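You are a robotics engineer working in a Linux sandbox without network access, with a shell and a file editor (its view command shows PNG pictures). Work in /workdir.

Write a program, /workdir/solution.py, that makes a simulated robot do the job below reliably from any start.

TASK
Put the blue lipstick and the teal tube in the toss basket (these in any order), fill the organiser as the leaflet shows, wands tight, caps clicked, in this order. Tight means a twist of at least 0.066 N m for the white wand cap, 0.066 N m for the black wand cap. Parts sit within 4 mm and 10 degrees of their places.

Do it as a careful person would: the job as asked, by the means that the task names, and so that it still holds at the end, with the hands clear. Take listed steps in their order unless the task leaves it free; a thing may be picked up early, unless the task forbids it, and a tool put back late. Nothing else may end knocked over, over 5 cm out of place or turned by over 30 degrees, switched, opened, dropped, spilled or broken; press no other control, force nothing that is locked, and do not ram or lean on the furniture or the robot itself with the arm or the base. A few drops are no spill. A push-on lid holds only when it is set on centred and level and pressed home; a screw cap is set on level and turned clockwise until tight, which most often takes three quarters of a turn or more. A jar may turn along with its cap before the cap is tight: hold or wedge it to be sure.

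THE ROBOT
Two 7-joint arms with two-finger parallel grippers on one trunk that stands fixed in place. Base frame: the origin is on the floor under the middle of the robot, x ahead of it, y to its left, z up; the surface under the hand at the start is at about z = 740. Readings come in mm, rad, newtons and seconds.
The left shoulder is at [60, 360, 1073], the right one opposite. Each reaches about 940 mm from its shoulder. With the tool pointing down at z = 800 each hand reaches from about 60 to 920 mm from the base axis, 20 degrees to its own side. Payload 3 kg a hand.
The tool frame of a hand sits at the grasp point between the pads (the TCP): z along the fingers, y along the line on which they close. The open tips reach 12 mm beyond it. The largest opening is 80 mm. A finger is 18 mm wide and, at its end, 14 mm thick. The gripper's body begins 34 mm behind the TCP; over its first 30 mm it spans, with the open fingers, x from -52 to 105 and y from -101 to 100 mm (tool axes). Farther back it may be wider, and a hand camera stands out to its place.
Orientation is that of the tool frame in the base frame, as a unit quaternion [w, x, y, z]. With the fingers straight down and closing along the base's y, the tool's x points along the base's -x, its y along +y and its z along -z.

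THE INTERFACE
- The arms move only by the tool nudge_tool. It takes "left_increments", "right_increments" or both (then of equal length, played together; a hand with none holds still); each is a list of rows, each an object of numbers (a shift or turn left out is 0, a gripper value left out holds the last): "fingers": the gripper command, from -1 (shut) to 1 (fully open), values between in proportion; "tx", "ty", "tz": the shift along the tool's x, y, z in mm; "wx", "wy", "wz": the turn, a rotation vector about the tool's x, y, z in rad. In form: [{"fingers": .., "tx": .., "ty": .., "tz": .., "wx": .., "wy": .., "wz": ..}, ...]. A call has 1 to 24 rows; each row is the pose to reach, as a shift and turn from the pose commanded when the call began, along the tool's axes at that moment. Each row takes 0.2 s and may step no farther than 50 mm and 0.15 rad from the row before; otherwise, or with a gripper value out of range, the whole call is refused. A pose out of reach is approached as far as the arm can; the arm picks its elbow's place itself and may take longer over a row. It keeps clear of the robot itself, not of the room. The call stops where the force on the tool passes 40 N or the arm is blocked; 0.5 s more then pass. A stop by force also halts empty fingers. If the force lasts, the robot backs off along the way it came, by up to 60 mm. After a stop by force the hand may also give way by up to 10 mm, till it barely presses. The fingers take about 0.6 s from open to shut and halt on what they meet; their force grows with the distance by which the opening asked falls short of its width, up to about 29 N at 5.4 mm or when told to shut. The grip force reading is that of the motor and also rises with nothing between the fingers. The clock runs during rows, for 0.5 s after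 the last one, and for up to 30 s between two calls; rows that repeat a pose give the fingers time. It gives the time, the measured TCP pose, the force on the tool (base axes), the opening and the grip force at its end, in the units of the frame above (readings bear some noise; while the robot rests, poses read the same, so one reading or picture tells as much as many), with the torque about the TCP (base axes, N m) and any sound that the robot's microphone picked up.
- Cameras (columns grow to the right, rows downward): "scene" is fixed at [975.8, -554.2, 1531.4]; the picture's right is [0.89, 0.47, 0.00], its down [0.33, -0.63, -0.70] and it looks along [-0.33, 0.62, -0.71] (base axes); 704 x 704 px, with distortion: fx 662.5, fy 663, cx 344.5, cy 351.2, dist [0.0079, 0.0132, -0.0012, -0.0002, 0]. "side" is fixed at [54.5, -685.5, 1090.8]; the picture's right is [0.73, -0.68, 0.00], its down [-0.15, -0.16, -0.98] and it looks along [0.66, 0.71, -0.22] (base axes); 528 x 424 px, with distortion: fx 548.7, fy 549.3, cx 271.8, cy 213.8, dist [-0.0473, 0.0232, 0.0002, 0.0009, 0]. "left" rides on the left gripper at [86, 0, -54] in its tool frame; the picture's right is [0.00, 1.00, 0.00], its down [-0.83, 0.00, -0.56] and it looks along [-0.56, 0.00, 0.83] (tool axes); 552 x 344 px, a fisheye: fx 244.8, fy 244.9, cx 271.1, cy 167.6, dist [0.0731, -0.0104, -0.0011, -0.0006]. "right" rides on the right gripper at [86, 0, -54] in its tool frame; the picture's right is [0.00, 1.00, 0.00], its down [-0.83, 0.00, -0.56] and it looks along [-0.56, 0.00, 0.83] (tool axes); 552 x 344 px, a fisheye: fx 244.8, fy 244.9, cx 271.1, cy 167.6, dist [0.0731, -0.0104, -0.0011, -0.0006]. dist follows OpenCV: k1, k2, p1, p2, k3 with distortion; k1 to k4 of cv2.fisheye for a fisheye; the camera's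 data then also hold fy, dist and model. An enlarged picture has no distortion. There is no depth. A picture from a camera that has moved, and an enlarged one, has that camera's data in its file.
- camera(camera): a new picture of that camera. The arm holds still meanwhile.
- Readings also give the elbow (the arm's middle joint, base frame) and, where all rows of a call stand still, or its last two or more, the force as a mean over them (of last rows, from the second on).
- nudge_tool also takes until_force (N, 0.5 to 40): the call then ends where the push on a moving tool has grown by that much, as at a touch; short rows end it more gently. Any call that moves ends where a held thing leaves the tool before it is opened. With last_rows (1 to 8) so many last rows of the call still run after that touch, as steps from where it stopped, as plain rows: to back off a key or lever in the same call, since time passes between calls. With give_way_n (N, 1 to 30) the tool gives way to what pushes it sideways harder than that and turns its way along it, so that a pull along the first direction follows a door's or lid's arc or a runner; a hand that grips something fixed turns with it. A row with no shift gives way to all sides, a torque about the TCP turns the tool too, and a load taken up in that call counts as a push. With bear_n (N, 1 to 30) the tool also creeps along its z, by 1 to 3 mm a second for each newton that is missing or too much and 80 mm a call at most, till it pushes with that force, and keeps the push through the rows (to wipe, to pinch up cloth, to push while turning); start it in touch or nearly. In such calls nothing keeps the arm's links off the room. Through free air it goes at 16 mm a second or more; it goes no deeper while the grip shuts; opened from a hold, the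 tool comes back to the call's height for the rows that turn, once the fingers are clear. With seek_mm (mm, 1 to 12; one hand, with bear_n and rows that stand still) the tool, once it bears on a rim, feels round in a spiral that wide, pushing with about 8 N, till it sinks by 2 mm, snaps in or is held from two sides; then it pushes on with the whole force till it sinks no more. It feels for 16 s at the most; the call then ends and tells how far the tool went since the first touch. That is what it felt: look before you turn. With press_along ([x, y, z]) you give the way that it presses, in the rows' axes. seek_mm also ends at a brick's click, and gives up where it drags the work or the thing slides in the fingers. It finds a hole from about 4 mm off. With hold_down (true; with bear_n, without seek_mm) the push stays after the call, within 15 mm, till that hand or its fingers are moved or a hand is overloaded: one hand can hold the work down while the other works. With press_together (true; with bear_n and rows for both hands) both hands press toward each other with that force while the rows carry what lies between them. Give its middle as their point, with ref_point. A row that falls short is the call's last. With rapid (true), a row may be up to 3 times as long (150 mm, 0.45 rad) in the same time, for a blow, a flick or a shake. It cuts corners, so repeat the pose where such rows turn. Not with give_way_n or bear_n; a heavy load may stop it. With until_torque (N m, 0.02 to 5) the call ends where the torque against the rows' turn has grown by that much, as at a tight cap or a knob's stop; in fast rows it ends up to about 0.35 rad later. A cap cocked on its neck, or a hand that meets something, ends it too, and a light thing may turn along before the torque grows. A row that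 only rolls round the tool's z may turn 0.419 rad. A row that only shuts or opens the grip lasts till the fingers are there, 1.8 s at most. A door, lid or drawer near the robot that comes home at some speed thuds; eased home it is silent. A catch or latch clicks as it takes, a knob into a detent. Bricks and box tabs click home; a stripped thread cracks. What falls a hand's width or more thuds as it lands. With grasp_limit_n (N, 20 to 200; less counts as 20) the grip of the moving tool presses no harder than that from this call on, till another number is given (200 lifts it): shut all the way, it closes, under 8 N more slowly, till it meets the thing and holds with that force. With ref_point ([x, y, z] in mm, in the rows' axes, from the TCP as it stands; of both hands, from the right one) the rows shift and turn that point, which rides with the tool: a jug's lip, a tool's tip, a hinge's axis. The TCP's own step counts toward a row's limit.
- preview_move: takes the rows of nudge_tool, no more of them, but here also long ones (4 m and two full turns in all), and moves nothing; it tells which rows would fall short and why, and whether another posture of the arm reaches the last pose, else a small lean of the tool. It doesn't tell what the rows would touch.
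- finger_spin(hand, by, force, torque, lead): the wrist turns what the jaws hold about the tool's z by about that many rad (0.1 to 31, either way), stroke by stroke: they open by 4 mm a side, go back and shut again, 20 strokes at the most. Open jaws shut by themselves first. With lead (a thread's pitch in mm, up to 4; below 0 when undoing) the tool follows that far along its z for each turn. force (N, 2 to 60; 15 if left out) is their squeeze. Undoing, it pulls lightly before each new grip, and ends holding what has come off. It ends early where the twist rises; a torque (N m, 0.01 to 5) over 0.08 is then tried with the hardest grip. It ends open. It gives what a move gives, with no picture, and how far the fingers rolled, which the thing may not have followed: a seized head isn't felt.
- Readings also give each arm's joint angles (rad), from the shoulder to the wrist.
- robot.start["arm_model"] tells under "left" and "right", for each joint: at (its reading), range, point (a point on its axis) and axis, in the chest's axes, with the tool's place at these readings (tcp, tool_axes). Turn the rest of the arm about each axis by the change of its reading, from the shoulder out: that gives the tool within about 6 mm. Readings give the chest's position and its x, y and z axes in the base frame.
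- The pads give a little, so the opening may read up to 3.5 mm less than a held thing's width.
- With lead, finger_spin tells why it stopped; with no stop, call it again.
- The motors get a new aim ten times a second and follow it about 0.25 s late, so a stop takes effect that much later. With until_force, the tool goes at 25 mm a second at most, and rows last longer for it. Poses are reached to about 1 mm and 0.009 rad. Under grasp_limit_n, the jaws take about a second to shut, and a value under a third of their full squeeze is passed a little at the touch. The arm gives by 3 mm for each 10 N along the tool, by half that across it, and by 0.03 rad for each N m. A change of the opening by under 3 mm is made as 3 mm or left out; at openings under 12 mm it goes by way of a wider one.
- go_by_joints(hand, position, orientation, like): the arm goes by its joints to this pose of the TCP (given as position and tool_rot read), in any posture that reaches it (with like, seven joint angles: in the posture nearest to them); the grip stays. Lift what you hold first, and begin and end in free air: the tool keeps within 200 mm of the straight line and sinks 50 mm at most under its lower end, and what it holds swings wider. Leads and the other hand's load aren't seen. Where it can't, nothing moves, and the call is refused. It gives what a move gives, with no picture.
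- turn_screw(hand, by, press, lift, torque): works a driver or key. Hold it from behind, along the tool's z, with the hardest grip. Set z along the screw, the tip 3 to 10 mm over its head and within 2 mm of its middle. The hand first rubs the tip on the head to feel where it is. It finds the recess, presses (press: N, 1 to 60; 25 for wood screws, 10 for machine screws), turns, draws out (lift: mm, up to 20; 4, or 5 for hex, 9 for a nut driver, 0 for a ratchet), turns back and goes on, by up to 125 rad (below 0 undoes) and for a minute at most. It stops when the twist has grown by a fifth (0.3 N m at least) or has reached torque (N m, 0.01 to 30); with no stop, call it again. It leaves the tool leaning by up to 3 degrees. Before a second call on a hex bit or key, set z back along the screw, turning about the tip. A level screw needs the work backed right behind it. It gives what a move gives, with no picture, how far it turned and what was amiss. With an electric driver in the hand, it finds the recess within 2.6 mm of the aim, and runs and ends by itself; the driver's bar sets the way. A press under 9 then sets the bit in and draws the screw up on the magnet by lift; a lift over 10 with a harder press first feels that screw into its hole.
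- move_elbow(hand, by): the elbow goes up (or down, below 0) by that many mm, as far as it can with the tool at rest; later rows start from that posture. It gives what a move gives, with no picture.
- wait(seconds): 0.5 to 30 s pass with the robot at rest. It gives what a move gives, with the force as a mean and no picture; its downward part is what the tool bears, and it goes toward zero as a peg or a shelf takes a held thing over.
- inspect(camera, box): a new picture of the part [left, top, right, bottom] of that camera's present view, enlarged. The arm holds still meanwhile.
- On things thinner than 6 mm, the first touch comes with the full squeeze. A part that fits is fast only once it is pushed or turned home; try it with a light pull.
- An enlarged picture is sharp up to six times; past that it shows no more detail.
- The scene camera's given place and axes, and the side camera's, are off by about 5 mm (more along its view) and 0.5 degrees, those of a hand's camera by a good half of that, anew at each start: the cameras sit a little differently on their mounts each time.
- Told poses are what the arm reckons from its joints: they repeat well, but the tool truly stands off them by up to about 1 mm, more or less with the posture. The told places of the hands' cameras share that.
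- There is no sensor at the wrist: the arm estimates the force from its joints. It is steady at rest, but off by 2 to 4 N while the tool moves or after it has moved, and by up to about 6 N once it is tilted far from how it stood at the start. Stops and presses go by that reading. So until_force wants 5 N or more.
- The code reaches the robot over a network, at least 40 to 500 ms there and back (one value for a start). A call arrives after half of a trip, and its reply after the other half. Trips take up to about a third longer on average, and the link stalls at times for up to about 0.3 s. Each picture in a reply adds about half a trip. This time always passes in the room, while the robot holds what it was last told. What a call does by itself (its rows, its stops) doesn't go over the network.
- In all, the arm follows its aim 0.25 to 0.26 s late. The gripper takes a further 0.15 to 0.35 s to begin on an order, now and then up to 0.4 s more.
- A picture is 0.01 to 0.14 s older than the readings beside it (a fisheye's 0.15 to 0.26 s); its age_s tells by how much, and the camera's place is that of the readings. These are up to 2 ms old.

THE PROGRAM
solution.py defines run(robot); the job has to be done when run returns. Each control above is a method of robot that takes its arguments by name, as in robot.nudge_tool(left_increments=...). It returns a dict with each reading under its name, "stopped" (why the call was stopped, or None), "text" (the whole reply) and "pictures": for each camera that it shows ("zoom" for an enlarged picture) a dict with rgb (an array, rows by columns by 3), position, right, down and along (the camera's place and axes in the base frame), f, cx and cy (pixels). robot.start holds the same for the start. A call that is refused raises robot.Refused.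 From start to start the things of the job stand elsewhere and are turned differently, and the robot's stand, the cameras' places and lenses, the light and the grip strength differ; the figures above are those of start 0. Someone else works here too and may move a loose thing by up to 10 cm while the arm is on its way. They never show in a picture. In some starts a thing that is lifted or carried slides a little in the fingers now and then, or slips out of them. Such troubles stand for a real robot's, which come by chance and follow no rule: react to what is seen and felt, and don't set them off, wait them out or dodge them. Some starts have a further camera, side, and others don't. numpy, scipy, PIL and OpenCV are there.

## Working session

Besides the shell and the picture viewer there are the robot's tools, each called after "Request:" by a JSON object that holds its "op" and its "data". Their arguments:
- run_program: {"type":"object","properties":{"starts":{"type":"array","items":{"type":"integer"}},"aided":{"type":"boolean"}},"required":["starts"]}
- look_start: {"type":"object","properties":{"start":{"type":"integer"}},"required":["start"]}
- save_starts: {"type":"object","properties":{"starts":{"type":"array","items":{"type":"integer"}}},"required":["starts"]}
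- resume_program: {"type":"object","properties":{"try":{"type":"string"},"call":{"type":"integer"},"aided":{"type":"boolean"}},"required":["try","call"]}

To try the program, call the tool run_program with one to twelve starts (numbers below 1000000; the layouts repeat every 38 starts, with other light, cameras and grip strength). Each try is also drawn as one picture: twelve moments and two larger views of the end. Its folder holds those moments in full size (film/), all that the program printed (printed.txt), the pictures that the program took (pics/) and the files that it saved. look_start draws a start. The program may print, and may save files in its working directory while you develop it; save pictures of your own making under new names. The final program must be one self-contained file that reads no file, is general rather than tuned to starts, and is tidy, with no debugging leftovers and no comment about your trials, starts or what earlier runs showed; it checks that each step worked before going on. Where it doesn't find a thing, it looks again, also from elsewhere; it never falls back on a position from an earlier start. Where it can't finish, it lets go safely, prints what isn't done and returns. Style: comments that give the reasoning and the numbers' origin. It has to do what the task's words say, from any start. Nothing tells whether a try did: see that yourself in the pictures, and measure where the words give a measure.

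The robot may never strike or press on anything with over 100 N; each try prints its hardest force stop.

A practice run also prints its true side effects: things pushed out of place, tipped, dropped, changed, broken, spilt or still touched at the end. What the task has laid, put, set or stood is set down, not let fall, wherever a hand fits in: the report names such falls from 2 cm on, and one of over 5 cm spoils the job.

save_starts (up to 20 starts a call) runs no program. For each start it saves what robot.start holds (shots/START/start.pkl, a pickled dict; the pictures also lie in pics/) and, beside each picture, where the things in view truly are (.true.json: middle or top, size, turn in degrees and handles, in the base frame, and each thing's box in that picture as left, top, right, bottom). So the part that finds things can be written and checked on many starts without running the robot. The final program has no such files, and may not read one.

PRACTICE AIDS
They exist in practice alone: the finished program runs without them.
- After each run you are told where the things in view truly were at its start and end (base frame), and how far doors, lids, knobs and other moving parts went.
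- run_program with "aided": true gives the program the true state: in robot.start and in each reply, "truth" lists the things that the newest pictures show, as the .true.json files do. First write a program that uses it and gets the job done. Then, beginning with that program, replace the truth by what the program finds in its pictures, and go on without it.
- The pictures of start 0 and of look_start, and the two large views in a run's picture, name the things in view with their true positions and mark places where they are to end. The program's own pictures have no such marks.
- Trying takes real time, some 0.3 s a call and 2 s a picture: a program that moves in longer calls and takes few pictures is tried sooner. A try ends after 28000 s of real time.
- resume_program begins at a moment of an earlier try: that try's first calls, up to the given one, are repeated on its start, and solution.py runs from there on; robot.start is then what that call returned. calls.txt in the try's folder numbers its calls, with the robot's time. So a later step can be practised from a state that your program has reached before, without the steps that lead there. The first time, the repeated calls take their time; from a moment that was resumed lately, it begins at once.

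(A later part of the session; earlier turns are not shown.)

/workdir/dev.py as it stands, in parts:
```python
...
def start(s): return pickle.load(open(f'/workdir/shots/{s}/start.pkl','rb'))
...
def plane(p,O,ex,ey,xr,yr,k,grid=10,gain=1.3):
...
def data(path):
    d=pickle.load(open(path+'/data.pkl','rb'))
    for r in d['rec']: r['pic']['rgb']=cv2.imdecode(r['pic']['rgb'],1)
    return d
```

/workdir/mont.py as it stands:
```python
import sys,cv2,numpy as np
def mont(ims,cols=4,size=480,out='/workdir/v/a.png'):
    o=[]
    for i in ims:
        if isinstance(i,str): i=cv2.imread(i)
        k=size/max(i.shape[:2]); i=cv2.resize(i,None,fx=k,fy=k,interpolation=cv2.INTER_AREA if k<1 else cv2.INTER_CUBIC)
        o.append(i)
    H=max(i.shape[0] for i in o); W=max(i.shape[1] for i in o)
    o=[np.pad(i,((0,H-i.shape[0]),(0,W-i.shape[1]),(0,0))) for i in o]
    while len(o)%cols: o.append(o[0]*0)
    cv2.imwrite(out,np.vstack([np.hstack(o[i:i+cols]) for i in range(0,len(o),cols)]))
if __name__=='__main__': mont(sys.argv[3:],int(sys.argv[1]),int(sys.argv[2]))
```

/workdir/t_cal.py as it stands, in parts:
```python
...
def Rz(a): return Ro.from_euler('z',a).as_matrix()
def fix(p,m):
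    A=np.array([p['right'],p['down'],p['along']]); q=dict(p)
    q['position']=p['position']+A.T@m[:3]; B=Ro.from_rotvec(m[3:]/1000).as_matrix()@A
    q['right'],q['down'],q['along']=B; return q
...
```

View /workdir/v/a.png

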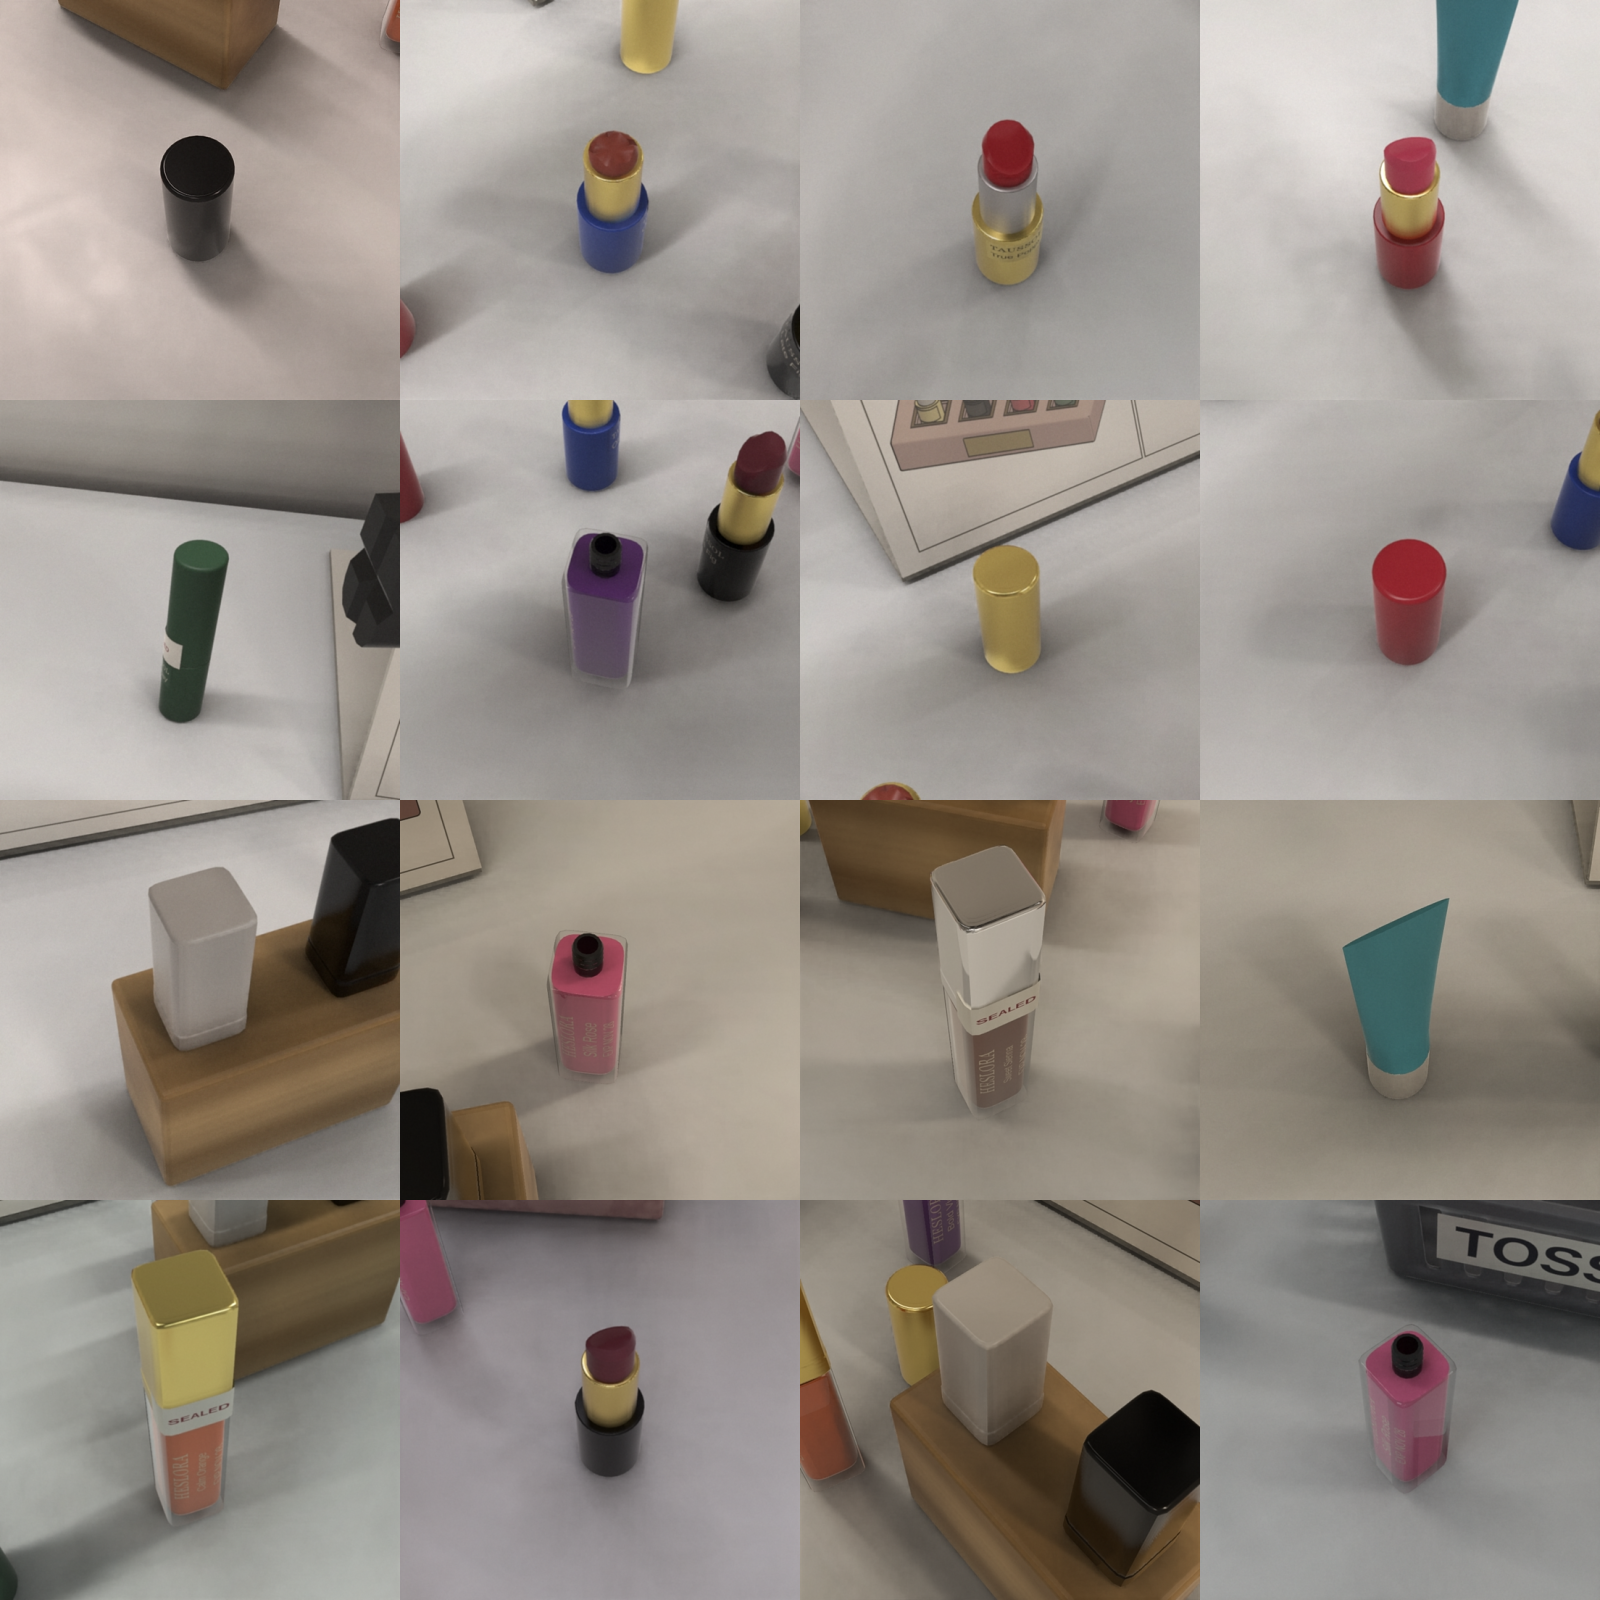

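```bash
cd /workdir; export OMP_NUM_THREADS=1; cat > t1.py <<'E'
from t_cal import *
from mont import mont
M=pickle.load(open('mounts.pkl','rb'))
np.set_printoptions(precision=2,suppress=True,linewidth=200)
ims=[]
for f in sorted(glob.glob('runs/011*'))[:12]:
    d=data(f)
    for h in('left','right'):
        o=[]
        for r in d['rec']:
            if r['hand']==h:
                im=r['pic']['rgb'][:220 if r['kind']=='survey' else 552].reshape(-1,3).astype(float)
                s=im.sum(1); q=np.percentile(s,[60,85]); m=np.median(im[(s>q[0])&(s<q[1])],0)
                o.append('%s%d/%+d/%+d'%(r['kind'][:2][-1],m[1],100*np.log(m[0]/m[1]),100*np.log(m[2]/m[1])))
        if f[-2:] in('40','54','67','74'): print(f[-2:],h[0],' '.join(o))
    S=[fix(r['pic'],M[f,r['hand']]) for r in d['rec'] if r['kind']=='survey']
    im=np.median([plane(p,[0,0,740],[0,-1,0],[1,0,0],(-700,500),(350,1150),.6,0,1.1) for p in S[2:6]],0).astype(np.uint8)
    ims.append(np.hstack([plane(S[5],[0,0,740],[0,-1,0],[1,0,0],(-700,-100),(450,1150),.6,100,1.1),plane(S[3],[0,0,740],[0,-1,0],[1,0,0],(-100,500),(450,1150),.6,100,1.1)]))
mont([ims[i] for i in(0,1,3,5,8,10)],2,720)
E
python t1.py
```

```text
40 l u236/+1/-1 u202/+2/-2 u211/+2/-1 u227/+1/-1 a200/+1/-2 a199/+1/-2 a182/+2/-2 l182/+2/-2 l167/+2/-1 l213/+1/-1 l186/+2/-1 l170/+2/-1 l171/+4/-3 l171/+2/-2 l172/+3/-3
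40 r u210/+6/-3 u184/+7/-4 u184/+7/-4 u191/+6/-4 a165/+8/-4 a174/+9/-4 a181/+8/-3 l179/+7/-3
54 l u226/-3/+2 u184/-3/+2 u171/-3/+2 u195/-3/+3 a187/+0/+1 a176/+3/+0 a175/+2/+1 l207/-3/+2 l184/-1/-1 l164/+0/+1 l175/-3/+1 l173/+0/+1 l201/-2/+1
54 r u209/-3/+3 u183/-3/+3 u184/-3/+3 u195/-4/+3 a175/+9/+0 a171/+3/+1 a173/+8/+0 l225/-3/+3 l148/-2/+1
67 l u207/-1/+2 u159/-1/+2 u179/-1/+2 u169/-1/+2 a160/+3/+1 a149/+2/+1 a157/+1/+0 l155/+0/+1 l169/+0/+0 l151/+0/+0 l161/+0/+1 l165/+0/+1 l175/-1/+1 l172/+0/+1 l166/+0/+1
67 r u188/-2/+3 u190/-2/+2 u165/-1/+2 u195/-3/+3 a158/+4/+0 a160/+0/+1 a148/+0/+1 l146/-2/+2 l154/-2/+2 l145/-2/+2 l132/+0/+0
74 l u197/+1/-4 u156/+1/-5 u156/+1/-4 u187/+0/-2 a158/+6/-5 a151/+4/-4 a164/+4/-4 l174/+1/-5 l144/+2/-4 l172/+1/-5 l148/+1/-5 l134/+3/-6
74 r u176/+0/-2 u141/+1/-4 u160/+0/-3 u186/+0/-2 a160/+4/-4 a143/+4/-5 a148/+5/-4 l133/+2/-5 l108/+2/-6 l150/+0/-3 l154/+1/-3 l120/+5/-6 l135/+2/-5 l117/+6/-7
```

View /workdir/v/a.png

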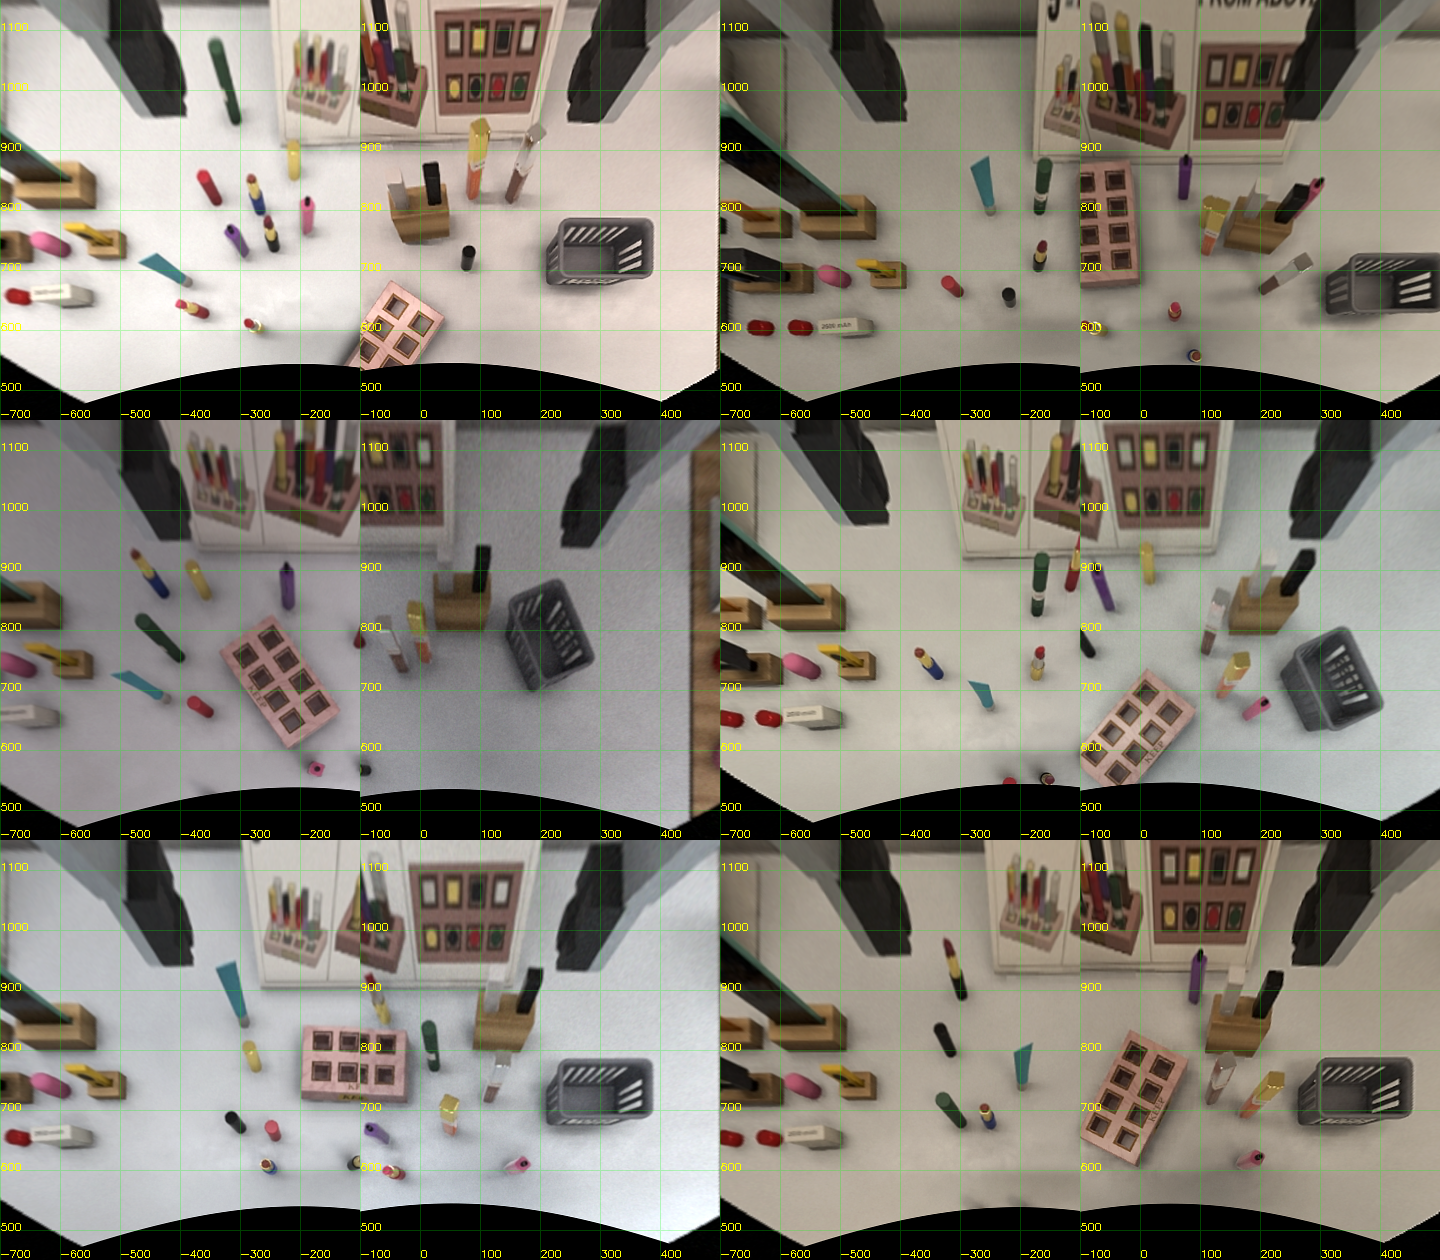

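```bash
cd /workdir; export OMP_NUM_THREADS=1; cat > t1.py <<'E'
from t_cal import *
from mont import mont
from scipy.optimize import minimize
M=pickle.load(open('mounts.pkl','rb'))
np.set_printoptions(precision=2,suppress=True,linewidth=200)
ims=[]
for s,x0,yc in((40,915,40),(46,932,170),(67,905,90),(72,930,50),(43,885,-30)):
    f=f'runs/011_start{s}'; d=data(f)
    S=[fix(r['pic'],M[f,r['hand']]) for r in d['rec'] if r['kind']=='survey']
    def rect(p,q,k=.5,xr=(-170,170),yr=(10,130),g=0):
        x,yaw,lean=q; R=Rz(np.radians(yaw)); l=np.radians(lean)
        return plane(p,[x,yc,740],R@[0,-1,0],R@[np.cos(l),0,np.sin(l)],xr,yr,k,g,1.2)
    def cost(q):
        A=[rect(S[i],q).astype(np.float32).sum(2) for i in(3,5,1,7)]
        A=[cv2.GaussianBlur(a,(0,0),1)-cv2.GaussianBlur(a,(0,0),4) for a in A]; A=[np.clip(a,-30,30) for a in A]
        return -sum((A[i]*A[j]).mean() for i in range(4) for j in range(i))
    q=min((minimize(cost,[x0,0,l],method='Nelder-Mead',options=dict(initial_simplex=np.array([x0,0,l])+np.r_[np.zeros((1,3)),np.diag([5,2,4])])) for l in(45,55,65)),key=lambda r:r.fun).x
    print(s,q)
    if s in(40,46):
        sc=start(s-38)
        ims+=[rect(S[3] if s==40 else S[5],q,1.5,(-260,260),(-30,330),50)]
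d=data('runs/011_start40');f='runs/011_start40'
S=[fix(r['pic'],M[f,r['hand']]) for r in d['rec'] if r['kind']=='survey']
ims.append(plane(S[4],[708,-265,790],[0,-1,0],[1,0,0],(-90,90),(-65,65),4,10,1.3))
ims.append(plane(S[3],[766,16,798],[0,-1,0],[1,0,0],(-50,100),(-55,55),4,10,1.3))
mont(ims,2,780)
E
python t1.py
```

```text
40 [905.06   1.57  61.09]
46 [930.45   1.23  59.12]
67 [897.6   -0.01  59.98]
72 [911.26  -0.73  51.47]
43 [873.18   0.79  63.47]
```

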